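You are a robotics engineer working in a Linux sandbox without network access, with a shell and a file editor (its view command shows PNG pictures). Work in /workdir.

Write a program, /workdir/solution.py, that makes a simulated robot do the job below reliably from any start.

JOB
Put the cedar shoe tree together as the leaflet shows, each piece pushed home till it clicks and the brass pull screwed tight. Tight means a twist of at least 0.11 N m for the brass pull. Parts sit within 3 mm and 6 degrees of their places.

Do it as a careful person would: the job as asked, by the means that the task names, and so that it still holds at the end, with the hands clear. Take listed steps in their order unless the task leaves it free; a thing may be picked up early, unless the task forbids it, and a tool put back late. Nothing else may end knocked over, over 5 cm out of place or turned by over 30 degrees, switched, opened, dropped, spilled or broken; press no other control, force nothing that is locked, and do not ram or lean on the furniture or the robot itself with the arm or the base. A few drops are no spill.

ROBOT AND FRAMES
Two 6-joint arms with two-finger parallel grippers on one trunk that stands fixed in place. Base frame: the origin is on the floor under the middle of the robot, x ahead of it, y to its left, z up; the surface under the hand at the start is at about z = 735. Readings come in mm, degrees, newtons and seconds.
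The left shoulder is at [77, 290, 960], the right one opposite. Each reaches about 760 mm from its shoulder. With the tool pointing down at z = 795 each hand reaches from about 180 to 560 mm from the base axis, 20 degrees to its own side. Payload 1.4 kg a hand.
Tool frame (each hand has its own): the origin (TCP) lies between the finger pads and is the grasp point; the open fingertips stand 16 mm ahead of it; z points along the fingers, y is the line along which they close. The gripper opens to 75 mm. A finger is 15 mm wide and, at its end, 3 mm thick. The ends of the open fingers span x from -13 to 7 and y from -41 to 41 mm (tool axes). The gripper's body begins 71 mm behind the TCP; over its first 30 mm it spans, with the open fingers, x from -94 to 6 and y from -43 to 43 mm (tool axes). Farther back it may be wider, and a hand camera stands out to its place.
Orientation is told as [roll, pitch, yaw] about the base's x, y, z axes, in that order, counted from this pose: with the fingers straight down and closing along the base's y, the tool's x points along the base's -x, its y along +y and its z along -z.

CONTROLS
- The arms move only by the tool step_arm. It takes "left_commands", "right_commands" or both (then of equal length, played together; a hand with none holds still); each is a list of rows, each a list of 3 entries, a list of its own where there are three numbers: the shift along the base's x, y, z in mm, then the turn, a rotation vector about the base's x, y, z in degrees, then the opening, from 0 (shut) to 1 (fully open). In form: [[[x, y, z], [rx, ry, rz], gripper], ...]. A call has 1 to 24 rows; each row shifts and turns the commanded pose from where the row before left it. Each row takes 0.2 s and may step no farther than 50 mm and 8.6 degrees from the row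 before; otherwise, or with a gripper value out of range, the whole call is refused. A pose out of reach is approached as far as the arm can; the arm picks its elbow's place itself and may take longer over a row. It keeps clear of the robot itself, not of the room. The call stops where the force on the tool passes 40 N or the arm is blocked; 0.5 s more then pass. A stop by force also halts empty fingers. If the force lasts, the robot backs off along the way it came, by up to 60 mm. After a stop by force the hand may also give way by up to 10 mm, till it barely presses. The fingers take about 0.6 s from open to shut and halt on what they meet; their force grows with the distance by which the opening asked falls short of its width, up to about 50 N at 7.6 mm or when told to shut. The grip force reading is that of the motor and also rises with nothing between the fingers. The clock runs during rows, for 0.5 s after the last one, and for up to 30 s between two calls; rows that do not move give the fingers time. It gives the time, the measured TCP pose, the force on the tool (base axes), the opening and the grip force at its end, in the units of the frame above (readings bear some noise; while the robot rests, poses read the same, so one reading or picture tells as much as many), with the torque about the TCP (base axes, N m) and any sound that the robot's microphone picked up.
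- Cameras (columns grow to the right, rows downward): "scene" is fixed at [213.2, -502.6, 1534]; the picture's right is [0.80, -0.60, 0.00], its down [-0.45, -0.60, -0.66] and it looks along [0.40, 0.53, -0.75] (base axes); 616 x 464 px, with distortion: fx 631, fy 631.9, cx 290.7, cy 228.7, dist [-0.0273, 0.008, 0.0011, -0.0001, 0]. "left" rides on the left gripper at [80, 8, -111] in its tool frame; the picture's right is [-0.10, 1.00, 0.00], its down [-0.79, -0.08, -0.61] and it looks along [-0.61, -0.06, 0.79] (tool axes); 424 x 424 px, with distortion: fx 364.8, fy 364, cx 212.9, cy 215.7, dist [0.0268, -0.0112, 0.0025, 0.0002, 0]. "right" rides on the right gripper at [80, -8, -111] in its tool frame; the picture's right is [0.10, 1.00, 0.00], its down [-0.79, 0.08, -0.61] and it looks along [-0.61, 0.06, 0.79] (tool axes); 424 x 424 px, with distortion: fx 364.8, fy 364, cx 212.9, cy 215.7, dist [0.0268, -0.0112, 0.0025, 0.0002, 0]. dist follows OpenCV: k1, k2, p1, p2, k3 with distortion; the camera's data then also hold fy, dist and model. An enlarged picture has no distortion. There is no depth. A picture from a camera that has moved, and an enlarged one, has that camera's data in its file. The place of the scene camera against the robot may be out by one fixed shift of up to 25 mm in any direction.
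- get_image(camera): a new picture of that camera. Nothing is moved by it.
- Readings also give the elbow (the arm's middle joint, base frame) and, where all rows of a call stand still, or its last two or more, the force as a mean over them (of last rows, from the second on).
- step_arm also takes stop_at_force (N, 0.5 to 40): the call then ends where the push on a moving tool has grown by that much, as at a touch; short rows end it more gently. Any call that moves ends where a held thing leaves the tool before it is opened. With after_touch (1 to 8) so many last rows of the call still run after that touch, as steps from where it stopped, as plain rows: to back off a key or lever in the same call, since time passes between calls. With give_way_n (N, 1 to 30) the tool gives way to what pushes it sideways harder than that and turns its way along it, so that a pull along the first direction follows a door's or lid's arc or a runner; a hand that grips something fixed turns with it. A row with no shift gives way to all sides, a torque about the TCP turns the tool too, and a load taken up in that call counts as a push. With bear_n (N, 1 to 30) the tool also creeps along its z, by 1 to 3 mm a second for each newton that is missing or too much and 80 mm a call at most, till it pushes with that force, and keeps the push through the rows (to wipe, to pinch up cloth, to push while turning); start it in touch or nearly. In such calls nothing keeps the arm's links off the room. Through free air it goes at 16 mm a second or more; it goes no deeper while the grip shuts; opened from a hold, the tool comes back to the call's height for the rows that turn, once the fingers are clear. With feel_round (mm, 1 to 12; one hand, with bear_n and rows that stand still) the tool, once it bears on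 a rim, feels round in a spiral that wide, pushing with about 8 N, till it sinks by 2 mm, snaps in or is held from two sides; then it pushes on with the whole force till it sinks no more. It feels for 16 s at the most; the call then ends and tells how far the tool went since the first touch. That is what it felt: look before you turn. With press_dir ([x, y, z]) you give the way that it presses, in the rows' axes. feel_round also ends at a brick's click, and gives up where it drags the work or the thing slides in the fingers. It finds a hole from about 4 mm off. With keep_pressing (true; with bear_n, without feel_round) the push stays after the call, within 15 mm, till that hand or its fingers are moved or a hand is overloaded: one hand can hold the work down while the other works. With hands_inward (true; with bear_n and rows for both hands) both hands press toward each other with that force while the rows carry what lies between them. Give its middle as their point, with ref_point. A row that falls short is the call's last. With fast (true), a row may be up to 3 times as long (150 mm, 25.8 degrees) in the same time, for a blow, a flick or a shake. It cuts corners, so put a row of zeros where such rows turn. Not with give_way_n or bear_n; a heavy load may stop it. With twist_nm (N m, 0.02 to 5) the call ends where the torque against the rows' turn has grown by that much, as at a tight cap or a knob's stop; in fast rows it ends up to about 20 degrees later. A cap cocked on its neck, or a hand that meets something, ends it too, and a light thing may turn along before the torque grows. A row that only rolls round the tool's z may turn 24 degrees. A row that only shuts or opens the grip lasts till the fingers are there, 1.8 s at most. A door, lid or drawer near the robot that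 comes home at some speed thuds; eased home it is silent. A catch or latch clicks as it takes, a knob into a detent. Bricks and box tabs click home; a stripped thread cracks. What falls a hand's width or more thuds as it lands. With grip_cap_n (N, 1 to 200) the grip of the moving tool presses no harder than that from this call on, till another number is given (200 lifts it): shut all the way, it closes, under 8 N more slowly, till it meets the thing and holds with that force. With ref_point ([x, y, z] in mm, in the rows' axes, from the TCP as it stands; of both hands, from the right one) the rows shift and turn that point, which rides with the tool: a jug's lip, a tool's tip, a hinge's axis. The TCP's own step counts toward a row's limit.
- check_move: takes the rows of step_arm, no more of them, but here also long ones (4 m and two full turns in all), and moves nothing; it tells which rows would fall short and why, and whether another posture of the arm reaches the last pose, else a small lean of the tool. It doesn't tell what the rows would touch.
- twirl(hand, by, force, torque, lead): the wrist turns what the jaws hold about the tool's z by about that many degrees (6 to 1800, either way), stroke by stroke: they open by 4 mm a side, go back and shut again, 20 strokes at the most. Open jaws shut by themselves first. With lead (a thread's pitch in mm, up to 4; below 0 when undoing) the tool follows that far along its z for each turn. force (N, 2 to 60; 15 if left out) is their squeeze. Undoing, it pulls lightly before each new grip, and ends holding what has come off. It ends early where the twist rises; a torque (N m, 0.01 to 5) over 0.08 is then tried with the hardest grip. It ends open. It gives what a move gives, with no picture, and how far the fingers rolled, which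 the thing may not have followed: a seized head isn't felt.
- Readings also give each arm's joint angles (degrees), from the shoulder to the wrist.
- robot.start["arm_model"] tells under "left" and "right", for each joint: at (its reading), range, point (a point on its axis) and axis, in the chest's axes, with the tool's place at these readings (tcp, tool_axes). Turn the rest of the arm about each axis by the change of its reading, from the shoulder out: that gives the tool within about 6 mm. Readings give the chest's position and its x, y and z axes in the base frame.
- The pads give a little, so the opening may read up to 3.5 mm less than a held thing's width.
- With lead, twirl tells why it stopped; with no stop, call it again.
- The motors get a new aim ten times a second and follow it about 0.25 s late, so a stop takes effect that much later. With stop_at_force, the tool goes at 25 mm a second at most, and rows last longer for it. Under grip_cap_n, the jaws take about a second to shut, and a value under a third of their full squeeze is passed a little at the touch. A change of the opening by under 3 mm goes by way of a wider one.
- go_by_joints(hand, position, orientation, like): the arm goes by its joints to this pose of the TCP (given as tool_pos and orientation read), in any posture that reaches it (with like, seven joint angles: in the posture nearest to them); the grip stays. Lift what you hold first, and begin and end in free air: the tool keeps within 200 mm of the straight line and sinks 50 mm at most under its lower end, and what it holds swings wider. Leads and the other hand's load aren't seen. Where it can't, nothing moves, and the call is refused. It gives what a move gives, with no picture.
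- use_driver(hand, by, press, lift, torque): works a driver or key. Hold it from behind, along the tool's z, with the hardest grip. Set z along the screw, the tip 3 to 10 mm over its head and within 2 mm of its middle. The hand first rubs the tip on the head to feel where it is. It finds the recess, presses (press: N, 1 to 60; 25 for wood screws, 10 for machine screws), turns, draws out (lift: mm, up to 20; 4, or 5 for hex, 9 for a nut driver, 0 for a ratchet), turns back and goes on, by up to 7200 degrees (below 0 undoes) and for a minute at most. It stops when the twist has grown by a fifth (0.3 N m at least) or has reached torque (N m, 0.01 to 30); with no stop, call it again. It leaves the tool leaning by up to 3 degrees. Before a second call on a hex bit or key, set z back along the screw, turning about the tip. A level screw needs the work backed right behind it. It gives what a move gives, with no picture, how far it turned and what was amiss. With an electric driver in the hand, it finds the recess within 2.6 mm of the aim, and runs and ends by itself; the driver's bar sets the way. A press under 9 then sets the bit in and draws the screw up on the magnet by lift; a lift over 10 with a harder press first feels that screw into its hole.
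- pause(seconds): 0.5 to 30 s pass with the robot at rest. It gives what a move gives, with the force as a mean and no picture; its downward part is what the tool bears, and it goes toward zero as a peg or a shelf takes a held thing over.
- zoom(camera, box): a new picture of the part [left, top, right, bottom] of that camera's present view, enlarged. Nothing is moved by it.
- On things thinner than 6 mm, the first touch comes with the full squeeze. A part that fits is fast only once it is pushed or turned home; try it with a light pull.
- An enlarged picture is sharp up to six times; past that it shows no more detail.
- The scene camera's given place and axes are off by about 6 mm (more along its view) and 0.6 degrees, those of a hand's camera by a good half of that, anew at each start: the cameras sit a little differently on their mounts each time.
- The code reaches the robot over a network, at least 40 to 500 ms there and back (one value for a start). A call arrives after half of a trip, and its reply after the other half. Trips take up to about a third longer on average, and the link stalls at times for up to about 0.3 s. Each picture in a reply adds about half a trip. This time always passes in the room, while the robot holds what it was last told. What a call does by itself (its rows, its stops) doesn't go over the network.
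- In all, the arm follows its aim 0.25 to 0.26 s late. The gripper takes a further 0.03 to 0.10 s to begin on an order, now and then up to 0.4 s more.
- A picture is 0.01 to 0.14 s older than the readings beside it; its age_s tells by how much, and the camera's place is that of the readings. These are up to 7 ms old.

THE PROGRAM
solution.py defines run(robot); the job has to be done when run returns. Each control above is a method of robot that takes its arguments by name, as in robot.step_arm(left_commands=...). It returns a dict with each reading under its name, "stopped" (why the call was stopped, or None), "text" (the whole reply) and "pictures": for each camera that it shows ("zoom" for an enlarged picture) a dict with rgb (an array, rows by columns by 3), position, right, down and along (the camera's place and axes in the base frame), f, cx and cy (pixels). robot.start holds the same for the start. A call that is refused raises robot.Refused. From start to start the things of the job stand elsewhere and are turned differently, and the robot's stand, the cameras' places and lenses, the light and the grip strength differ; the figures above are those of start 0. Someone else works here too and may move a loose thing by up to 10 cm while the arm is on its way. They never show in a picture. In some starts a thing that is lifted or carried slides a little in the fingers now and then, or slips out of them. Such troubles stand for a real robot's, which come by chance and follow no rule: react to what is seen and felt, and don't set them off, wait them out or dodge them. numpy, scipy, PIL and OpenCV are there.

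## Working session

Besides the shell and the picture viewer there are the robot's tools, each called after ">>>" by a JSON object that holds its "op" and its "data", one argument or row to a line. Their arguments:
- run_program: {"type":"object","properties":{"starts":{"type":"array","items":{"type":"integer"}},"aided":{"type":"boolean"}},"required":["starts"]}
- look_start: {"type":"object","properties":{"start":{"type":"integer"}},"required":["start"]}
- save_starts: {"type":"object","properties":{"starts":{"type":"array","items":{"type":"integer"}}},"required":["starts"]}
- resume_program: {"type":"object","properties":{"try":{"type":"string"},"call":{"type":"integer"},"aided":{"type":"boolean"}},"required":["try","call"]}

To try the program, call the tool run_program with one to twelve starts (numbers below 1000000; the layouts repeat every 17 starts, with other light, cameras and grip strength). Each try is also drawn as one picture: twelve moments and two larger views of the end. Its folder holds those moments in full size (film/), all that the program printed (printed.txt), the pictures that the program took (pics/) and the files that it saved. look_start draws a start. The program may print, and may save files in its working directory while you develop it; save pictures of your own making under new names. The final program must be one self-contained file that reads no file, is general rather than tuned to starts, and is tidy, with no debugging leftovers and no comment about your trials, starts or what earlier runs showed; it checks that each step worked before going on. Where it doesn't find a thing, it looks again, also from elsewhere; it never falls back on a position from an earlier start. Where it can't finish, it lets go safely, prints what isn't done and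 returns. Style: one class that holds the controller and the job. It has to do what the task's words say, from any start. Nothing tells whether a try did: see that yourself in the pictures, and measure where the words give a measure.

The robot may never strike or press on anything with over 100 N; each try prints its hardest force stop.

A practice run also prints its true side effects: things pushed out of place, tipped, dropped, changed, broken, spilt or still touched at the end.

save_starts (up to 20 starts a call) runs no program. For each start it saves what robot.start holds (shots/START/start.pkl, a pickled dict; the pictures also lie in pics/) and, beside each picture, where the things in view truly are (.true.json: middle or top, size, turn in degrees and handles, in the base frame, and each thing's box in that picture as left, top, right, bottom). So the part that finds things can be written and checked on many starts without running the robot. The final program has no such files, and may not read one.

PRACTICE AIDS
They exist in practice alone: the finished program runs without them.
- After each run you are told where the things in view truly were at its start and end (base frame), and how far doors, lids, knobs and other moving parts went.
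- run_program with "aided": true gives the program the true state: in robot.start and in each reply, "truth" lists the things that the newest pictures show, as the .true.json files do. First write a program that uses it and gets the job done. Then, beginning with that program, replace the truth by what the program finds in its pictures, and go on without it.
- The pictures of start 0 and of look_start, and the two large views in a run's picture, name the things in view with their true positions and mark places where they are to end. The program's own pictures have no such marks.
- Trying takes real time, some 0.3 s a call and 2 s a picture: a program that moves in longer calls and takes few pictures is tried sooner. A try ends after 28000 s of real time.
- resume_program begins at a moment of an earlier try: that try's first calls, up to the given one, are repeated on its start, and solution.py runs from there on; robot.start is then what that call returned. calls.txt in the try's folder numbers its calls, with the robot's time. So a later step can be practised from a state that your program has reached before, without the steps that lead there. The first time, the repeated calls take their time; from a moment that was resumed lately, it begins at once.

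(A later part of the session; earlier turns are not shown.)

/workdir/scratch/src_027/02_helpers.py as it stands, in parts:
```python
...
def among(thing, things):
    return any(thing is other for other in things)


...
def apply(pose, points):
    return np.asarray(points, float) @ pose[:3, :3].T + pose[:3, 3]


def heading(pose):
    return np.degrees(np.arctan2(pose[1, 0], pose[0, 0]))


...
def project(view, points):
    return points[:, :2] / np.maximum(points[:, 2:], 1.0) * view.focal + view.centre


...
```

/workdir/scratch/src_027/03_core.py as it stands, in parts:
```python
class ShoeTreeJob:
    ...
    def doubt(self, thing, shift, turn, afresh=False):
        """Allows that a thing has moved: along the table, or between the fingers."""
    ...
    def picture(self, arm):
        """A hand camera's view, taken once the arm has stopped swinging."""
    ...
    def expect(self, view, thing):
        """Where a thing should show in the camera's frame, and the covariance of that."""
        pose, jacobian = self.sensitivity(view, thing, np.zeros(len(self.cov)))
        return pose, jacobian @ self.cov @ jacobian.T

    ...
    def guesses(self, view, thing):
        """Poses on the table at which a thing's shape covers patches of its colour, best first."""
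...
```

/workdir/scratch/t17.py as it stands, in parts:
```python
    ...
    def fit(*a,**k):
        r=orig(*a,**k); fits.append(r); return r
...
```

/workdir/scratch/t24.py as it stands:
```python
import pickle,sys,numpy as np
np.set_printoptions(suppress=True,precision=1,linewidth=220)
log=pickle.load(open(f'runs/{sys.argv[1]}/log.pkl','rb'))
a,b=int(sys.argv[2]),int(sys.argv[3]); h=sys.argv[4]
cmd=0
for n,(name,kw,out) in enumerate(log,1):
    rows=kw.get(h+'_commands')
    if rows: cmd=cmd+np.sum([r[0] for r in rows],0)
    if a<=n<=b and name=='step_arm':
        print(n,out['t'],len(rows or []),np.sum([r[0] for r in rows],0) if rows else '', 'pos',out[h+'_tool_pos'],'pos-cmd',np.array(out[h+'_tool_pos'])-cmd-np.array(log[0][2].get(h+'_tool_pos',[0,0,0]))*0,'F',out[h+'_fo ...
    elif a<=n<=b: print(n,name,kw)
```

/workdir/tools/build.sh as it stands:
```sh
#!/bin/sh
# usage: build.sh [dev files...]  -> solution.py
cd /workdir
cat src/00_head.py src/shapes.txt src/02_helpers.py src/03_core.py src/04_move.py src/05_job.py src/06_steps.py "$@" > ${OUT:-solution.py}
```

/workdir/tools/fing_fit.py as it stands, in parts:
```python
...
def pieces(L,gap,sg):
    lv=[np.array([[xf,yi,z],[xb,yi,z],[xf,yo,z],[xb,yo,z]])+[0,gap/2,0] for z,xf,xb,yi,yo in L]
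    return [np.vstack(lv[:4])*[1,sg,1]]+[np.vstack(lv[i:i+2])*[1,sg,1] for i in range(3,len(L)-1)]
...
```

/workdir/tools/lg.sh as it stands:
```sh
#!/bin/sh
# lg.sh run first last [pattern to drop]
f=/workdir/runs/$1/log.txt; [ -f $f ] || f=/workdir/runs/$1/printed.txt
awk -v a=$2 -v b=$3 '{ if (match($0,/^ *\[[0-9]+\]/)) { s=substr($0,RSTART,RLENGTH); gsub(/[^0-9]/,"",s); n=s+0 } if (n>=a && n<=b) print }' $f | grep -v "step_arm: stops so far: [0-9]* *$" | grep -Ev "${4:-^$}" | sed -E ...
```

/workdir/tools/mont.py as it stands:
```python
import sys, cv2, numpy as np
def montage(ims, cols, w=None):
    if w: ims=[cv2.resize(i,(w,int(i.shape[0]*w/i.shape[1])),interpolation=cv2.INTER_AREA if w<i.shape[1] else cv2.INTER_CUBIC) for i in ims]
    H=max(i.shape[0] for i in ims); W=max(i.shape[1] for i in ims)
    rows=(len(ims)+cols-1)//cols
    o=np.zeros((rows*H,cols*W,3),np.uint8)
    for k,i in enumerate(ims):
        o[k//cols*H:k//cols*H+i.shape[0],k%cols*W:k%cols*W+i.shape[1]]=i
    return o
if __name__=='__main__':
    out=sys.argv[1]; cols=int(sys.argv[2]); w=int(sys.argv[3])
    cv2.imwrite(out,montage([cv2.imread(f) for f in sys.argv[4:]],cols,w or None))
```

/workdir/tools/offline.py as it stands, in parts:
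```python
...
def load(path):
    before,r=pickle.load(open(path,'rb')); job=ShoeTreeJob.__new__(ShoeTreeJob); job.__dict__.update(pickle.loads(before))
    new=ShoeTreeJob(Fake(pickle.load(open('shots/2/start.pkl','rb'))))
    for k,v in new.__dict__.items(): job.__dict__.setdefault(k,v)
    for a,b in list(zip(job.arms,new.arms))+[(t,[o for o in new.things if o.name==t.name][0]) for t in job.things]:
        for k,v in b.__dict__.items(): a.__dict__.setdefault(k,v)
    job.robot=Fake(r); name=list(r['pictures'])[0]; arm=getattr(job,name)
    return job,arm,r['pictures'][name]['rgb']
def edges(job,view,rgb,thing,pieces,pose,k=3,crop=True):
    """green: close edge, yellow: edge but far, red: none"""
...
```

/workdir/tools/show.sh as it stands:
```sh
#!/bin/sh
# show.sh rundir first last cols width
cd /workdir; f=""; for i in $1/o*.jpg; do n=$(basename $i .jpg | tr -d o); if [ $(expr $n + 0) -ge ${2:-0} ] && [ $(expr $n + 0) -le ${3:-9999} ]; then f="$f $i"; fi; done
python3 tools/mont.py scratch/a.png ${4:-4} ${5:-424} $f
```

```bash
cd /workdir && python3 scratch/t24.py 027_start17 6 46 right | cut -c1-200
```

```text
6 15.1 0  pos [341.7, -222.7, 984.1] pos-cmd [ 299.6 -146.3  961.2] F [1.0, 0.9, 0.1] q [15.5, 2.0, 0.0, 100.7]
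7 20.5 24 [ 212.7   75.  -160.2] pos [556.4, -145.7, 829.9] pos-cmd [ 301.6 -144.3  967.2] F [8.3, 2.5, 0.6] q [16.0, 65.3, 0.0, 37.3]
8 22.5 7 [-0.2  1.2 -0.3] pos [555.6, -144.9, 827.5] pos-cmd [ 301.  -144.7  965.1] F [0.0, -0.7, 0.5] q [16.1, 65.8, 0.0, 36.9]
9 get_image {'camera': 'right'}
10 26.3 14 [ -2.2  46.8 -18.1] pos [554.2, -98.4, 812.7] pos-cmd [ 301.8 -145.   968.4] F [-1.6, -0.3, 0.2] q [21.0, 72.9, 0.0, 26.3]
11 27.1 1 [0. 0. 0.] pos [554.2, -98.4, 812.7] pos-cmd [ 301.8 -145.   968.4] F [-1.3, -0.6, 0.0] q [21.0, 72.9, 0.0, 26.3]
12 get_image {'camera': 'right'}
13 29.6 8 [ 2.4  5.8 -9.6] pos [553.1, -94.7, 795.6] pos-cmd [ 298.3 -147.1  960.9] F [-0.7, -0.2, -1.0] q [21.4, 76.3, 0.0, 23.2]
14 30.4 1 [0. 0. 0.] pos [553.0, -94.7, 795.5] pos-cmd [ 298.2 -147.1  960.8] F [-0.7, -0.2, 0.4] q [21.4, 76.4, 0.0, 23.2]
15 33.4 12 [  2.3  19.3 -43.3] pos [559.4, -72.9, 756.1] pos-cmd [ 302.3 -144.6  964.7] F [-0.3, -0.7, 0.0] q [23.4, 83.8, 0.0, 17.1]
16 35.4 7 [ 5.1 -2.4  5.5] pos [565.3, -73.6, 768.3] pos-cmd [ 303.1 -142.9  971.4] F [-3.0, -1.5, 0.4] q [23.2, 82.6, 0.0, 16.8]
17 36.2 1 [0. 0. 0.] pos [566.1, -73.0, 770.5] pos-cmd [ 303.9 -142.3  973.6] F [-1.5, -1.0, 2.1] q [23.2, 82.6, 0.0, 16.3]
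18 37.0 1 [0. 0. 0.] pos [566.1, -73.0, 770.5] pos-cmd [ 303.9 -142.3  973.6] F [-2.6, -0.6, 1.7] q [23.2, 82.6, 0.0, 16.3]
19 38.0 2 [0. 0. 0.] pos [566.1, -73.0, 770.5] pos-cmd [ 303.9 -142.3  973.6] F [-1.2, -0.8, 2.2] q [23.2, 82.7, 0.0, 16.3]
20 41.6 15 [  8.1 -19.8  75. ] pos [572.1, -94.6, 840.6] pos-cmd [ 301.8 -144.1  968.7] F [-0.4, 0.5, 0.0] q [20.9, 74.0, 0.0, 18.0]
21 42.4 1 [0. 0. 0.] pos [572.1, -94.7, 840.5] pos-cmd [ 301.8 -144.2  968.6] F [-0.3, -0.2, 0.1] q [20.9, 74.0, 0.0, 18.0]
22 44.8 9 [-10.5   0.8 -19.3] pos [560.6, -95.9, 817.7] pos-cmd [ 300.8 -146.2  965.1] F [-2.5, -0.5, 0.2] q [21.2, 76.3, 0.0, 18.4]
23 45.6 1 [0. 0. 0.] pos [560.7, -95.8, 817.7] pos-cmd [ 300.9 -146.1  965.1] F [-1.9, -1.3, -0.8] q [21.2, 76.3, 0.0, 18.4]
24 48.2 10 [  7.2 -36.8  17.9] pos [556.5, -134.5, 817.9] pos-cmd [ 289.5 -148.   947.4] F [3.5, 1.6, -2.4] q [17.4, 76.0, 0.0, 18.8]
25 49.0 1 [0. 0. 0.] pos [565.3, -131.6, 833.1] pos-cmd [ 298.3 -145.1  962.6] F [1.9, 1.3, -0.5] q [17.4, 74.5, 0.0, 18.4]
26 49.8 1 [0. 0. 0.] pos [565.3, -131.7, 833.1] pos-cmd [ 298.3 -145.2  962.6] F [0.9, 0.2, -0.6] q [17.4, 74.5, 0.0, 18.4]
27 55.3 24 [-298.8 -250.2   80.3] pos [269.7, -381.7, 913.0] pos-cmd [ 301.5 -145.   962.2] F [2.1, 0.7, -0.4] q [-17.7, -0.8, 0.0, 120.5]
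28 56.6 4 [-8.6 -7.1  1. ] pos [260.5, -388.4, 914.3] pos-cmd [ 300.9 -144.6  962.5] F [1.3, -0.4, -0.1] q [-19.8, -1.8, 0.0, 121.3]
29 57.4 1 [0. 0. 0.] pos [260.5, -388.4, 914.2] pos-cmd [ 300.9 -144.6  962.4] F [1.5, -0.3, 0.0] q [-19.8, -1.8, 0.0, 121.3]
30 62.1 20 [ 279.3  250.9 -110.6] pos [539.0, -139.3, 806.4] pos-cmd [ 300.1 -146.4  965.2] F [-0.9, -0.2, -0.3] q [17.9, 59.4, 0.0, 54.0]
31 62.9 1 [0. 0. 0.] pos [539.0, -139.3, 806.3] pos-cmd [ 300.1 -146.4  965.1] F [0.0, -0.4, 0.3] q [17.9, 59.4, 0.0, 54.0]
32 64.4 5 [12.1  5.3 33.4] pos [549.1, -134.2, 834.0] pos-cmd [ 298.1 -146.6  959.4] F [0.5, 0.5, -0.9] q [17.9, 57.4, 0.0, 51.8]
33 get_image {'camera': 'right'}
34 67.8 12 [ 11.6  35.2 -36.8] pos [562.6, -97.2, 804.6] pos-cmd [ 300.  -144.8  966.8] F [0.6, 1.1, 0.1] q [21.6, 66.8, 0.0, 40.4]
35 get_image {'camera': 'right'}
36 70.1 7 [1.8 5.5 0.4] pos [564.4, -93.8, 801.5] pos-cmd [ 300.  -146.9  963.3] F [-0.6, -0.6, 0.7] q [21.9, 66.7, 0.0, 41.4]
37 73.3 13 [  6.2  18.5 -46. ] pos [571.5, -72.8, 760.3] pos-cmd [ 300.9 -144.4  968.1] F [-0.7, -0.3, 0.7] q [23.8, 75.0, 0.0, 34.4]
38 74.1 1 [0. 0. 0.] pos [571.4, -72.8, 760.2] pos-cmd [ 300.8 -144.4  968. ] F [-0.2, 0.5, 0.5] q [23.8, 75.0, 0.0, 34.4]
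39 76.1 7 [-0.6 -4.3 -3.3] pos [570.4, -75.8, 755.0] pos-cmd [ 300.4 -143.1  966.1] F [-0.1, 0.5, 1.0] q [23.5, 74.6, 0.0, 36.4]
40 78.1 7 [-1.1  2.2  2.1] pos [569.8, -75.1, 755.9] pos-cmd [ 300.9 -144.6  964.9] F [-1.5, 0.2, -0.7] q [23.6, 75.2, 0.0, 34.8]
41 79.5 1 [0. 0. 0.] pos [570.3, -75.0, 756.6] pos-cmd [ 301.4 -144.5  965.6] F [5.2, 2.9, -0.8] q [23.6, 75.5, 0.0, 34.1]
42 get_image {'camera': 'right'}
43 81.7 24 [-272.   -60.    74.4] pos [564.1, -77.5, 808.2] pos-cmd [567.2 -87.  942.8] F [0.9, -0.3, -0.1] q [23.7, 78.4, 0.0, 16.4]
44 82.7 2 [0. 0. 0.] pos [569.2, -75.8, 816.0] pos-cmd [572.3 -85.3 950.6] F [2.1, 0.9, -0.2] q [23.6, 76.7, 0.0, 18.2]
45 83.5 1 [0. 0. 0.] pos [567.8, -76.5, 813.8] pos-cmd [570.9 -86.  948.4] F [1.3, -0.1, -1.7] q [23.6, 76.7, 0.0, 18.6]
46 84.2 1 [0. 0. 0.] pos [567.8, -76.5, 813.7] pos-cmd [570.9 -86.  948.3] F [1.6, 0.9, -1.3] q [23.6, 76.7, 0.0, 18.6]
```

```bash
cd /workdir && python3 scratch/t24.py 027_start25 84 93 left | cut -c1-200;  python3 scratch/t24.py 027_start25 178 232 left | cut -c1-200
```

```text
84 149.6 0  pos [278.7, 386.5, 936.1] pos-cmd [266.3  62.9 962.8] F [-0.1, -0.3, 0.2] q [-18.7, -1.1, 0.0, 115.2]
85 155.1 22 [ 224.1 -432.7 -111.2] pos [503.7, -45.1, 825.9] pos-cmd [267.2  64.  963.8] F [0.5, 0.2, -0.4] q [38.5, 53.0, 0.0, 65.2]
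86 get_image {'camera': 'left'}
87 159.7 15 [  5.5 -56.9 -53.8] pos [510.0, -103.1, 775.7] pos-cmd [268.   62.9 967.4] F [-0.8, 0.3, 0.2] q [42.8, 70.1, 0.0, 43.9]
88 get_image {'camera': 'left'}
89 162.1 7 [6.4 3.4 8. ] pos [513.9, -98.5, 771.4] pos-cmd [265.5  64.1 955.1] F [0.3, -1.6, 0.3] q [42.3, 69.4, 0.0, 46.6]
90 162.9 1 [0. 0. 0.] pos [513.9, -98.5, 771.5] pos-cmd [265.5  64.1 955.2] F [0.9, -0.5, 0.3] q [42.3, 69.4, 0.0, 46.6]
91 165.8 11 [  2.7 -17.2 -33.5] pos [525.3, -118.7, 763.0] pos-cmd [274.2  61.1 980.2] F [-1.5, 1.8, 3.4] q [43.0, 76.6, 0.0, 34.8]
92 166.6 1 [0. 0. 0.] pos [525.3, -118.7, 763.0] pos-cmd [274.2  61.1 980.2] F [-1.1, 2.3, 2.8] q [43.0, 76.6, 0.0, 34.8]
93 167.8 2 [0. 0. 0.] pos [527.4, -120.9, 765.3] pos-cmd [276.3  58.9 982.5] F [-0.2, 0.9, 1.6] q [43.1, 77.2, 0.0, 33.4]
178 325.2 13 [176.2 -48.9 -13.9] pos [503.0, -28.7, 827.1] pos-cmd [265.9  63.8 966.3] F [-0.4, 1.0, 1.0] q [35.6, 60.1, 0.0, 49.3]
179 get_image {'camera': 'left'}
180 329.0 14 [ -7.9 -41.7 -41.5] pos [498.1, -71.3, 787.6] pos-cmd [268.9  62.9 968.3] F [0.6, 0.3, 0.5] q [39.7, 69.0, 0.0, 41.1]
181 get_image {'camera': 'left'}
182 331.4 7 [ 0.6 -5.3 -1.4] pos [498.6, -76.1, 782.9] pos-cmd [268.8  63.4 965. ] F [-1.6, 0.9, -0.1] q [40.1, 70.6, 0.0, 39.1]
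183 334.2 11 [  0.2 -11.5 -32.6] pos [505.4, -91.3, 763.2] pos-cmd [275.4  59.7 977.9] F [4.2, -2.7, 2.8] q [40.8, 76.3, 0.0, 32.4]
184 335.1 1 [0. 0. 0.] pos [504.2, -92.1, 763.1] pos-cmd [274.2  58.9 977.8] F [0.6, -0.1, 3.4] q [41.0, 76.4, 0.0, 32.4]
185 335.9 1 [0. 0. 0.] pos [504.2, -92.1, 763.1] pos-cmd [274.2  58.9 977.8] F [0.7, 0.2, 3.1] q [41.0, 76.4, 0.0, 32.4]
186 338.3 9 [-3.7  6.8 -9.1] pos [505.3, -90.5, 762.2] pos-cmd [279.   53.7 986. ] F [-0.4, 0.3, 5.2] q [40.8, 75.5, 0.0, 34.4]
187 339.2 1 [0. 0. 0.] pos [505.3, -90.5, 762.2] pos-cmd [279.   53.7 986. ] F [-0.8, 0.0, 4.7] q [40.8, 75.5, 0.0, 34.4]
188 341.4 8 [-2.9 -1.1 -3. ] pos [504.6, -92.1, 762.2] pos-cmd [281.2  53.2 989. ] F [-0.5, 2.1, 4.1] q [41.0, 76.0, 0.0, 33.3]
189 342.2 1 [0. 0. 0.] pos [504.6, -92.1, 762.2] pos-cmd [281.2  53.2 989. ] F [-1.3, 1.9, 4.3] q [41.0, 76.0, 0.0, 33.3]
190 343.3 2 [0. 0. 0.] pos [501.1, -89.1, 757.4] pos-cmd [277.7  56.2 984.2] F [-2.9, 2.4, 1.9] q [41.0, 75.9, 0.0, 34.4]
191 346.7 14 [-0.5 24.7 60.8] pos [489.5, -56.8, 791.5] pos-cmd [266.6  63.8 957.5] F [0.0, -0.1, 0.5] q [39.3, 66.6, 0.0, 44.4]
192 347.7 1 [0. 0. 0.] pos [489.5, -56.8, 791.6] pos-cmd [266.6  63.8 957.6] F [0.5, -0.6, 0.5] q [39.3, 66.6, 0.0, 44.4]
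193 350.3 10 [ 11.2 -12.9  23.1] pos [500.6, -69.7, 816.5] pos-cmd [266.5  63.8 959.4] F [-0.1, -0.1, 0.0] q [39.3, 64.7, 0.0, 43.4]
194 351.2 1 [0. 0. 0.] pos [500.6, -69.7, 816.6] pos-cmd [266.5  63.8 959.5] F [0.5, -0.8, -0.3] q [39.3, 64.7, 0.0, 43.4]
195 353.0 6 [ 8.1 35.3 22.6] pos [510.0, -35.4, 838.3] pos-cmd [267.8  62.8 958.6] F [1.5, -1.1, 0.7] q [35.6, 59.5, 0.0, 48.4]
196 358.5 24 [-222.4  402.6  115.9] pos [289.8, 368.5, 956.5] pos-cmd [270.   64.1 960.9] F [0.3, -0.9, -0.5] q [-12.7, -0.8, 0.0, 110.3]
197 359.9 4 [-5.4 10.2 -0.1] pos [283.3, 377.8, 957.2] pos-cmd [268.9  63.2 961.7] F [-0.7, -0.6, -1.1] q [-15.0, -0.9, 0.0, 110.4]
198 360.8 1 [0. 0. 0.] pos [283.3, 377.8, 957.2] pos-cmd [268.9  63.2 961.7] F [0.2, -0.3, -1.8] q [-15.0, -0.9, 0.0, 110.4]
199 366.2 23 [ 231.5 -404.3 -131.1] pos [512.0, -25.6, 824.9] pos-cmd [266.1  64.1 960.5] F [-5.5, 3.6, -0.4] q [34.4, 59.7, 0.0, 50.9]
200 367.1 1 [0. 0. 0.] pos [512.3, -25.5, 825.3] pos-cmd [266.4  64.2 960.9] F [-0.9, -0.4, -0.5] q [34.4, 59.6, 0.0, 50.9]
201 get_image {'camera': 'left'}
202 370.0 9 [-29.2 -32.3 -41. ] pos [484.6, -61.2, 790.9] pos-cmd [267.9  60.8 967.5] F [-0.1, 0.3, 0.5] q [39.5, 60.8, 0.0, 56.7]
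203 370.9 1 [0. 0. 0.] pos [484.6, -61.2, 790.8] pos-cmd [267.9  60.8 967.4] F [-0.2, 0.4, 0.8] q [39.5, 60.8, 0.0, 56.7]
204 get_image {'camera': 'left'}
205 372.6 4 [ 0.1 -2.3 -4. ] pos [485.6, -61.9, 786.1] pos-cmd [268.8  62.4 966.7] F [-0.9, 1.1, -0.6] q [39.7, 62.1, 0.0, 55.3]
206 373.5 1 [0. 0. 0.] pos [485.6, -61.9, 786.1] pos-cmd [268.8  62.4 966.7] F [-0.5, 1.4, 0.2] q [39.7, 62.1, 0.0, 55.3]
207 375.3 6 [ -0.6 -15.  -34.3] pos [485.2, -75.2, 755.3] pos-cmd [269.   64.1 970.2] F [-5.0, 5.1, 2.0] q [40.9, 67.3, 0.0, 52.3]
208 376.1 1 [0. 0. 0.] pos [485.3, -75.2, 755.7] pos-cmd [269.1  64.1 970.6] F [-2.4, 3.6, 1.3] q [40.9, 67.2, 0.0, 52.3]
209 377.4 3 [-2.3 -1.4 -0.3] pos [485.0, -75.6, 755.8] pos-cmd [271.1  65.1 971. ] F [-1.7, 2.3, 1.5] q [41.3, 67.6, 0.0, 51.4]
210 378.2 1 [0. 0. 0.] pos [485.0, -75.7, 755.8] pos-cmd [271.1  65.  971. ] F [-1.4, 3.4, 2.0] q [41.3, 67.7, 0.0, 51.3]
211 379.5 3 [-0.4 -4.  -0.1] pos [485.3, -79.3, 755.7] pos-cmd [271.8  65.4 971. ] F [-1.1, 2.0, 1.8] q [41.5, 68.2, 0.0, 50.3]
212 380.3 1 [0. 0. 0.] pos [485.3, -79.3, 755.7] pos-cmd [271.8  65.4 971. ] F [-1.5, 2.6, 2.0] q [41.5, 68.2, 0.0, 50.3]
213 381.6 2 [0. 0. 0.] pos [489.0, -81.5, 757.2] pos-cmd [275.5  63.2 972.5] F [1.8, -0.7, 2.9] q [41.5, 68.0, 0.0, 50.6]
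214 383.6 7 [ 4.  22.9 64.8] pos [485.4, -59.3, 808.2] pos-cmd [267.9  62.5 958.7] F [1.4, -0.6, -0.6] q [39.8, 58.7, 0.0, 57.0]
215 384.9 3 [-1.2 -0.6  4.4] pos [482.1, -58.7, 813.5] pos-cmd [265.8  63.7 959.6] F [-1.0, 0.6, -0.8] q [40.1, 57.4, 0.0, 58.1]
216 386.8 6 [ 6.5 35.  25.5] pos [490.9, -25.2, 836.9] pos-cmd [268.1  62.2 957.5] F [0.8, -0.6, 0.1] q [36.5, 52.1, 0.0, 62.6]
217 392.3 24 [-204.7  404.1  119.4] pos [285.6, 379.2, 962.7] pos-cmd [267.5  62.5 963.9] F [0.2, 0.9, 0.5] q [-15.5, 0.0, 0.0, 108.4]
218 393.4 2 [0. 0. 0.] pos [285.3, 379.6, 962.7] pos-cmd [267.2  62.9 963.9] F [-0.4, 0.4, -0.2] q [-15.6, 0.0, 0.0, 108.4]
219 394.2 1 [0. 0. 0.] pos [285.3, 379.6, 962.7] pos-cmd [267.2  62.9 963.9] F [-0.5, 0.1, -1.1] q [-15.6, 0.0, 0.0, 108.4]
220 399.6 23 [ 205.3 -403.7 -131.4] pos [492.0, -22.1, 833.8] pos-cmd [268.6  64.9 966.4] F [-0.1, 0.1, 0.6] q [35.6, 59.9, 0.0, 47.6]
221 400.8 3 [ 0.3 -2.8  2.9] pos [491.8, -24.4, 831.8] pos-cmd [268.1  65.4 961.5] F [-1.0, 0.5, -0.5] q [35.8, 59.5, 0.0, 48.7]
222 get_image {'camera': 'left'}
223 404.6 14 [-13.  -37.5 -50.9] pos [477.8, -64.7, 787.1] pos-cmd [267.1  62.6 967.7] F [-0.1, 0.0, -0.3] q [40.3, 67.4, 0.0, 43.7]
224 get_image {'camera': 'left'}
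225 406.9 7 [ 4.8 -2.   1.6] pos [483.1, -66.8, 785.4] pos-cmd [267.6  62.5 964.4] F [-1.6, 1.1, 0.3] q [40.2, 68.3, 0.0, 42.3]
226 409.8 11 [ -2.3 -15.8 -31.4] pos [481.2, -81.0, 755.6] pos-cmd [268.   64.1 966. ] F [-0.8, 0.7, 0.0] q [41.5, 72.7, 0.0, 40.5]
227 410.6 1 [0. 0. 0.] pos [481.2, -81.0, 755.6] pos-cmd [268.   64.1 966. ] F [-0.6, 0.9, 0.5] q [41.5, 72.7, 0.0, 40.5]
228 412.7 7 [2.3 2.1 3.5] pos [482.4, -79.6, 755.6] pos-cmd [266.9  63.4 962.5] F [2.3, -1.7, 0.0] q [41.3, 73.3, 0.0, 39.3]
229 414.7 7 [-1.4 -3.5  2. ] pos [482.5, -82.8, 759.2] pos-cmd [268.4  63.7 964.1] F [0.0, 1.6, 0.2] q [41.5, 73.7, 0.0, 37.6]
230 415.6 1 [0. 0. 0.] pos [482.5, -82.8, 759.2] pos-cmd [268.4  63.7 964.1] F [-0.5, 1.5, -0.5] q [41.5, 73.7, 0.0, 37.6]
231 416.8 2 [0. 0. 0.] pos [481.5, -81.5, 756.1] pos-cmd [267.4  65.  961. ] F [0.6, 1.1, -0.1] q [41.5, 73.4, 0.0, 39.0]
232 420.2 14 [ 4.1 21.7 66.7] pos [484.6, -61.8, 817.8] pos-cmd [266.4  63.  956. ] F [-0.1, 0.6, -0.8] q [39.8, 64.4, 0.0, 42.7]
```

```bash
cd /workdir && W=170 tools/lg.sh 027_start25 83 113 "track .* (heel|brass)"; W=170 tools/lg.sh 027_start25 177 250 "track .* (heel|brass)"; tools/show.sh runs/027_start25 84 240 6 300
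```

```text
[83] track right toe block: True q=[0.81, 0.81] shown=0.49 n=127 [0.9 -1.8 -0.5 -0.3 -0.1 1.1] vs truth [10.7 4. 0.] 
[83] track right side wing: True q=[0.76, 0.75] shown=0.55 n=120 [0.4 1.1 -0.1 0.1 -0. 0.4] vs truth [9.1 4.3 0.] 
[83] wing misfit [-0. -0.5 0. 0. 0. -0.6]
[83] CHECKPOINT first_tube t 144.5
[83] PICK left first tube
[84] move right to [283.6 -390. 940.9] miss [-0. -1.1 -0.2 0.3 0.1 -0.2]
[85] move left to [514.6 -38.5 835.] miss [-0.4 0.1 1.5 -0.2 -0.2 0.4]
[86] track left first tube: False q=[0.49, 0.5] shown=1.00 n=129 
[86] detect left first tube: True (array([530.9, -126.9, 739.5]), -108) 
[86] track left second tube: False q=[0.5] shown=1.00 n=128 
[86] detect left second tube: False 
[87] move left to [521.9 -95.6 780.9] miss [-0.7 -0. 0.5 -0.1 0.4 0.]
[88] track left first tube: True q=[0.74, 0.75] shown=1.00 n=142 [-5.6 0.8 5.4 0.4 0.2 0.2] 
[88] track left second tube: True q=[0.91] shown=1.00 n=138 [-3.3 3.7 0.1 0.3 -0.2 -0.1] 
[89] move left to [517.1 -96.3 776.5] miss [0.2 1.3 -4.8 0.1 0.3 -0.1]
[91] move left to [524.3 -111.1 745.6] miss [4.8 -4.1 17.7 -1.4 -1.4 -0.1]
Trouble with the first tube: the left hand fell 19 mm short of its goal.
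[92] RECOVER
[93] gap left 40.4 -> 40.2 force 0.1
[94] move left to [517.3 -90.6 817.5] miss [-0.1 -0.3 -0.8 -0. -0.3 -0.]
[95] move left to [519.1 -53.9 838.6] miss [0.5 0.2 1.3 0.1 0.1 0.2]
[97] move left to [283.6 390. 940.9] miss [0.8 0.9 -0.2 0. -0.4 -0.]
[97] PICK left first tube
[98] move left to [514.7 -49.4 826.] miss [-2.9 -0.2 1.5 0.2 0.4 0.]
[99] track left first tube: None q=[0.55, 0.58] shown=1.00 n=125 
[99] detect left first tube: True (array([525.1, -125.3, 739.5]), -108) 
[99] track left second tube: False q=[0.39] shown=1.00 n=135 
[99] detect left second tube: True (array([488.5, -117.6, 739.5]), -108) 
[100] move left to [516.3 -94.1 785.4] miss [-2.2 -1.4 0.6 -0.3 0.4 -0.1]
[101] track left first tube: True q=[0.49, 0.7] shown=1.00 n=146 [2.5 6.5 0.2 0.2 -0.4 -0.5] 
[101] track left second tube: False q=[0.47] shown=1.00 n=141 
[101] detect left second tube: False 
[102] move left to [522.2 -99.2 781.] miss [1. -2.7 2.1 -0.3 0.1 0.2]
[103] move left to [529.1 -114.1 750.1] miss [-0.8 -1.8 3.8 -0.2 -0.1 0.1]
[104] move left to [529.1 -114.1 750.1] miss [2.9 -1.9 3.4 -0.6 -0.6 0.]
[105] move left to [529.1 -114.1 750.1] miss [1.4 -3.5 3.8 -0.4 -0.4 -0.1]
[107] gap left 0 -> 7.4 force 50.3
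[108] track left first tube held: True q=[0.42, 0.69] shown=0.63 n=82 [1.9 -0.2 0.9 -0. -1. 0.] 
[109] move left to [330.3 -55.7 829.3] miss [-2.2 4. -4.3 0.1 -0.1 0.1]
[111] track left first tube held: True q=[0.33, 1.0] shown=0.47 n=51 [0.2 -0.1 -2.9 0. 9.4 -0.4] 
[111] track left toe block: False q=[0.0] shown=0.71 n=137 
[111] detect left toe block: False 
[112] track left first tube held: True q=[0.99] shown=0.47 n=51 [0.1 0. -0.1 0. -0. 0.] 
[112] track left toe block: False q=[0.0, 0.03] shown=0.69 n=133 
[112] track left toe block: False q=[0.0, 0.0] shown=0.34 n=15 
[112] detect left toe block: False 
[113] track left first tube held: True q=[0.99] shown=0.47 n=51 [0. -0. -0. 0. -0. -0.] 
[113] track left toe block: False q=[0.0, 0.02] shown=0.69 n=133 
[113] track left toe block: False q=[0.0, 0.0] shown=0.34 n=15 
[113] detect left toe block: False 
Trouble with the first tube: the toe block is not where it should be.
[113] RECOVER
[177] move right to [283.6 -390. 940.9] miss [0.7 0.6 -1. 0.1 0.2 0.1]
[177] CHECKPOINT second_tube t 321.8
[177] PICK left second tube
[178] move left to [510. -27.9 829.7] miss [-2.3 -0.6 -0.3 -0.1 0.2 -0.1]
[179] track left second tube: True q=[0.93] shown=1.00 n=128 [-2.9 -0.4 -0.7 -0.1 0.2 0.4] 
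[180] move left to [502.4 -68.1 787.5] miss [0.9 -1.6 1.7 -0.4 -0.1 -0.2]
[181] track left second tube: True q=[0.92] shown=1.00 n=144 [1.3 0.9 1.4 0.2 0. -0.] 
[182] move left to [502.7 -70.3 782.9] miss [1.1 -3.1 0.3 -0.3 -0.2 -0.3]
[183] move left to [504.3 -84. 750.7] miss [6.6 -4.8 13. -1.4 -1.3 0.3]
[186] move left to [504.3 -84. 750.7] miss [6.4 -3.9 12. -1.4 -1.7 -0.2]
[188] move left to [504.3 -84. 750.7] miss [5.7 -5.6 12. -1.4 -1.5 -0.]
Trouble with the second tube: the left hand fell 14 mm short of its goal.
[189] RECOVER
[190] gap left 40.4 -> 40.6 force 0.4
[191] move left to [502.9 -62.3 812.6] miss [-8.7 8.5 -21.1 2.4 2.5 0.2]
[193] move left to [502.9 -62.3 812.6] miss [2.6 -4.4 4.1 -0.8 -0.5 -0.3]
[195] move left to [514.3 -31.5 839.9] miss [0.2 -0.5 -1.6 -0.1 0.3 0.]
[197] move left to [283.6 390. 940.9] miss [0.1 -10.8 11.5 2.4 1.7 -0.7]
[198] PICK left second tube
[199] move left to [510.6 -25.9 829.7] miss [5.7 3.8 -4.8 -1.7 -0.1 -0.2]
[201] track left second tube: False q=[0.03, 0.14] shown=1.00 n=118 
[201] detect left second tube: True (array([484. , -90. , 739.5]), -111) 
[202] move left to [483.4 -60.7 787.5] miss [6.2 2.8 4.8 -1.8 -0.1 -0.5]
[204] track left second tube: True q=[1.0] shown=1.00 n=141 [-0.7 0.9 0.6 0.1 -0. 0.2] 
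[205] move left to [483.7 -62.6 782.9] miss [6.1 3.6 4. -1.3 0.1 -0.3]
[207] move left to [485.9 -76.2 750.7] miss [3.7 3.8 5.6 -1. -0.1 -0.1]
[209] move left to [485.9 -76.2 750.7] miss [3.6 3.3 6. -0.1 -0.5 0.1]
[211] move left to [485.9 -76.2 750.7] miss [3.9 -0.4 6. -0.4 -0.6 0.4]
Trouble with the second tube: the left hand fell 7 mm short of its goal.
[212] RECOVER
[213] gap left 40.4 -> 40.2 force 0.1
[214] move left to [488.2 -54.6 812.9] miss [1.3 -1.7 -4. -0.1 0.2 -0.2]
[215] move left to [488.2 -54.6 812.9] miss [-2. -1.1 1.3 -0. 0.1 -0.]
[216] move left to [493.2 -20.4 837.6] miss [1.4 -1.5 -0.2 0.1 -0.2 0.2]
[218] move left to [283.6 390. 940.9] miss [2.2 -8.8 17.6 2. 2. -0.6]
Trouble with the left hand: the left hand fell 20 mm short of its goal.
[219] PICK left second tube
[220] move left to [496.2 -20.3 830.8] miss [0.3 1. 3.2 -0.1 0.3 0.1]
[221] move left to [496.2 -20.3 830.8] miss [0. -1.3 1.2 -0.3 -0.2 -0.1]
[222] track left second tube: True q=[1.0] shown=1.00 n=126 [0. 0.1 0.1 0. -0. 0.] 
[223] move left to [486.9 -61.9 788.1] miss [-2.8 0.7 -0.1 -0. 0.2 -0.]
[224] track left second tube: True q=[0.99] shown=1.00 n=144 [-0.5 1.3 1. 0.2 0. 0.2] 
[225] move left to [487.1 -64. 783.5] miss [1.4 0.4 1.9 -0.3 -0.4 -0.1]
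[226] move left to [487.2 -76.8 750.9] miss [-0.4 -1.1 4.9 -0.6 -0.9 -0.2]
[228] move left to [487.2 -76.8 750.9] miss [0.8 0.2 4.8 -0.5 -0.5 0.2]
[229] move left to [487.2 -76.8 750.9] miss [1. -3. 8.5 -0.6 -0.8 -0.3]
Trouble with the second tube: the left hand fell 9 mm short of its goal.
[230] RECOVER
[231] gap left 40.0 -> 40.2 force 0.1
[232] move left to [486.4 -56. 811.9] miss [3.6 -2.6 5.9 0. -0.7 0.3]
[234] move left to [486.4 -56. 811.9] miss [1.2 1. 2.1 -0.4 -0.3 -0.]
[235] move left to [496.6 -20.2 837.7] miss [1. -2.7 1.8 -0.5 0. -0.]
[237] move left to [283.6 390. 940.9] miss [4.2 -5.9 18.3 1.9 0.9 -0.6]
Trouble with the left hand: the left hand fell 20 mm short of its goal.
[238] PICK left second tube
[239] move left to [496.3 -20.5 830.8] miss [0.1 0.5 4.3 -0.4 -0. 0.2]
[240] move left to [496.3 -20.5 830.8] miss [-1.1 -1.7 1.4 -0.2 -0.2 -0.5]
[241] track left toe block: True q=[0.8] shown=0.33 n=86 [-1.4 -0.4 -1.7 -0.2 0.1 0.1] vs truth [6.9 1. 0.] 
[241] track left second tube: True q=[1.0] shown=1.00 n=128 [2. -0.5 0.5 0.2 -0.1 -0.2] 
[242] move left to [486.8 -62.2 788.1] miss [-0.4 0.9 0.6 0. 0.1 -0.2]
[243] track left second tube: True q=[1.0] shown=1.00 n=143 [-0.6 1.2 1.9 0.2 0. 0.2] 
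[244] move left to [486.9 -64.1 783.5] miss [2.4 -2.1 2. -0.3 -0.4 -0.2]
[245] move left to [487. -77. 750.9] miss [-0.6 1.7 4.3 -0.2 -0.3 0.]
[246] move left to [487. -77. 750.9] miss [-1. 1.3 4.3 -0. -0.4 0.2]
[247] move left to [487. -77. 750.9] miss [0.2 2.2 4.2 0.1 -0.3 0.1]
[248] gap left 0 -> 7.4 force 49.9
[249] track left second tube held: True q=[1.0] shown=0.65 n=85 [-0.8 0.2 -0.6 0. 0.2 0.8] 
[249] track left toe block: True q=[1.0] shown=0.12 n=51 [0.2 1. 0.1 0.1 0. 0.1] vs truth [8.6 1.6 0.] 
[250] move left to [328.9 -55.2 831.7] miss [2.2 -2.4 3.2 1.2 -0.5 0.1]
```

View /workdir/scratch/a.png

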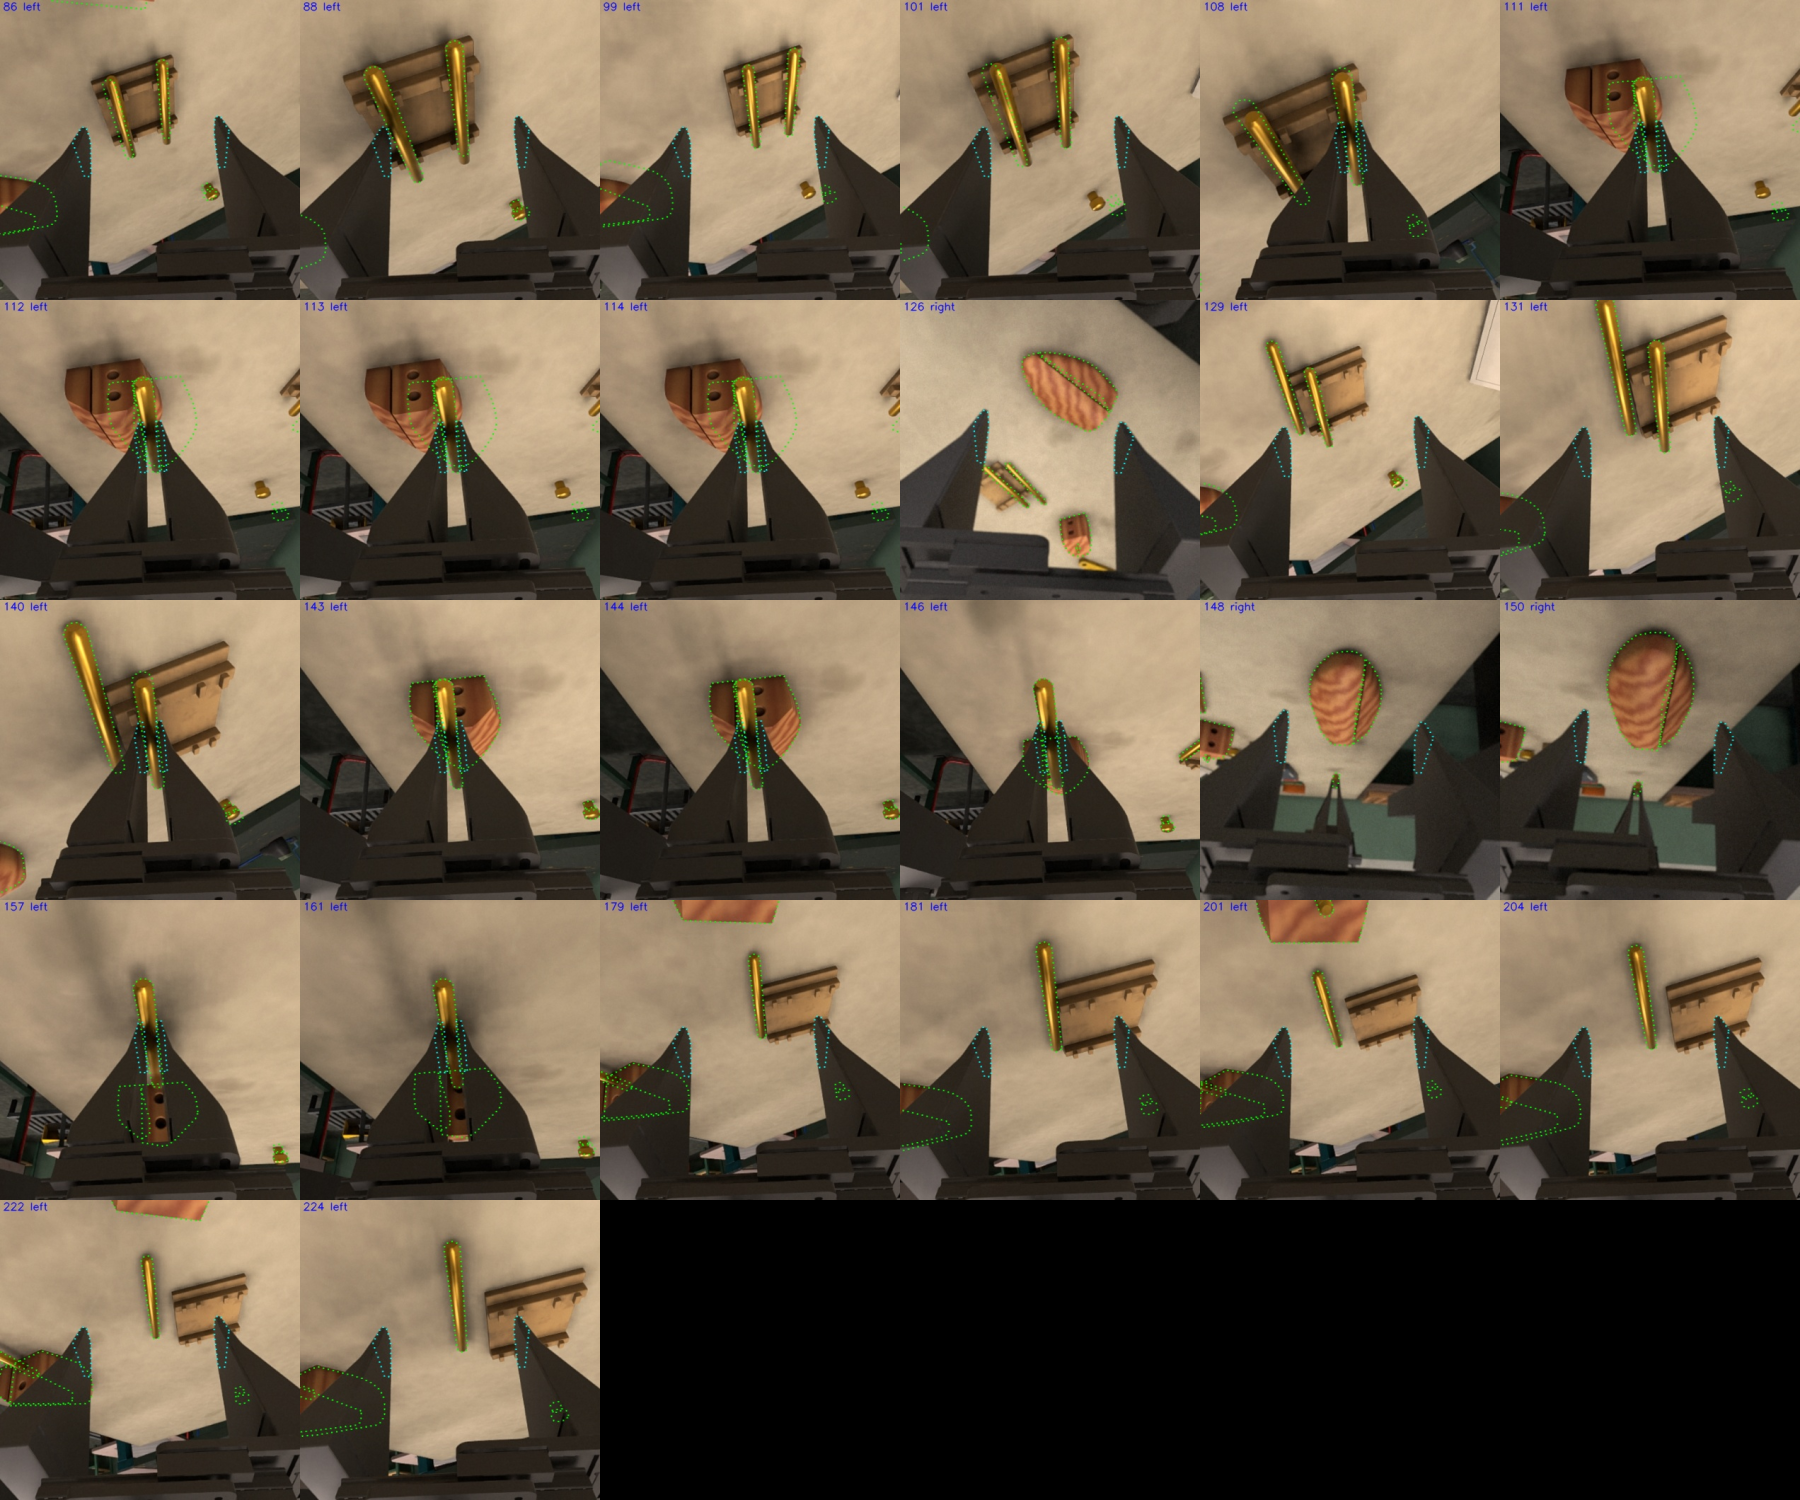

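```bash
cd /workdir && cat scratch/t17.py; cat > scratch/t28.py <<'E'
__import__('sys').path.insert(0,'tools')
from offline import *
ims=[]
for p in sys.argv[1:]:
    job,arm,rgb=load(p); view=job.picture(arm); t=job.tubes[0] if among(job.tubes[0],job.things) else job.tubes[1]
    fits=[]
    for g in job.guesses(view,t):
        k,c=t.pose,job.cov.copy(); t.pose=g; job.doubt(t,6,8,afresh=True)
        f=job.fit(view,t,t.pieces,*job.expect(view,t),5.0); t.pose,job.cov=k,c
        print(p[-20:],g[:3,3],round(heading(g)),round(f.quality,2),round(getattr(f,'strain',0),1),f.count); 
        if f.quality>0: fits.append(f)
    f=job.fit(view,t,t.pieces,*job.expect(view,t),5.0); print('track',f.quality)
    e=edges(job,view,rgb,t,t.pieces,f.pose); 
    m=np.dstack([view.inside['brass']*255,view.outside['brass']*128,view.patch['brass']*255]).astype(np.uint8)
    sg=np.clip(view.signal['brass']*3+128,0,255).astype(np.uint8)
    def crop(im): 
        px=project(view,apply(f.pose,t.pieces[0].points)); c=(px.min(0)+px.max(0))/2; h=max((px.max(0)-px.min(0)).max()/2+15,40); s=300/h
        return cv2.warpAffine(im,np.float32([[s,0,-(c[0]-h)*s],[0,s,-(c[1]-h)*s]]),(600,600),flags=cv2.INTER_NEAREST)
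    ims.append(np.hstack([e,crop(m),crop(np.dstack([sg]*3))]))
cv2.imwrite('scratch/a.png',np.vstack(ims))
E
python3 scratch/t28.py runs/027_start25/v086.pkl runs/026_start30/v080.pkl
```

```text
__import__('sys').path.insert(0,'tools')
from offline import *
ims=[]
for f in sys.argv[2:]:
    job,arm,rgb=load(f); view=job.picture(arm); thing=[t for t in job.things if sys.argv[1] in t.name][0]
    fits=[]; orig=job.fit
    def fit(*a,**k):
        r=orig(*a,**k); fits.append(r); return r
    job.fit=fit
    if thing.pose is not None: print('track',job.track(view,thing,thing.pieces))
    n=len(fits); print('detect',job.detect(view,thing))
    print(f,[(round(r.quality,2),round(r.shown,2)) for r in fits],n)
    good=[r for r in fits if hasattr(r,'pose')]
    if good: ims.append(edges(job,view,rgb,thing,thing.pieces,max(good,key=lambda r:r.quality).pose))
cv2.imwrite('scratch/a.png',np.hstack(ims))
027_start25/v086.pkl [ 531.8 -137.9  739.5] -108 0.77 2.7 119
027_start25/v086.pkl [ 529.7 -124.2  753. ] -108 0.62 2.2 126
027_start25/v086.pkl [ 488.  -123.7  739.5] -108 0.41 0.5 59
027_start25/v086.pkl [ 488.9 -113.8  753. ] -108 0.67 1.1 65
track 0.1674242424242423
026_start30/v080.pkl [562.6 -51.2 739.5] -78 0.66 0.9 115
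026_start30/v080.pkl [558.9 -43.1 753. ] -78 0.88 3.2 123
026_start30/v080.pkl [518.4 -57.7 739.5] -78 0.6 0.8 77
026_start30/v080.pkl [518.4 -49.3 753. ] -78 0.64 2.9 84
track 0.44374298540965224
```

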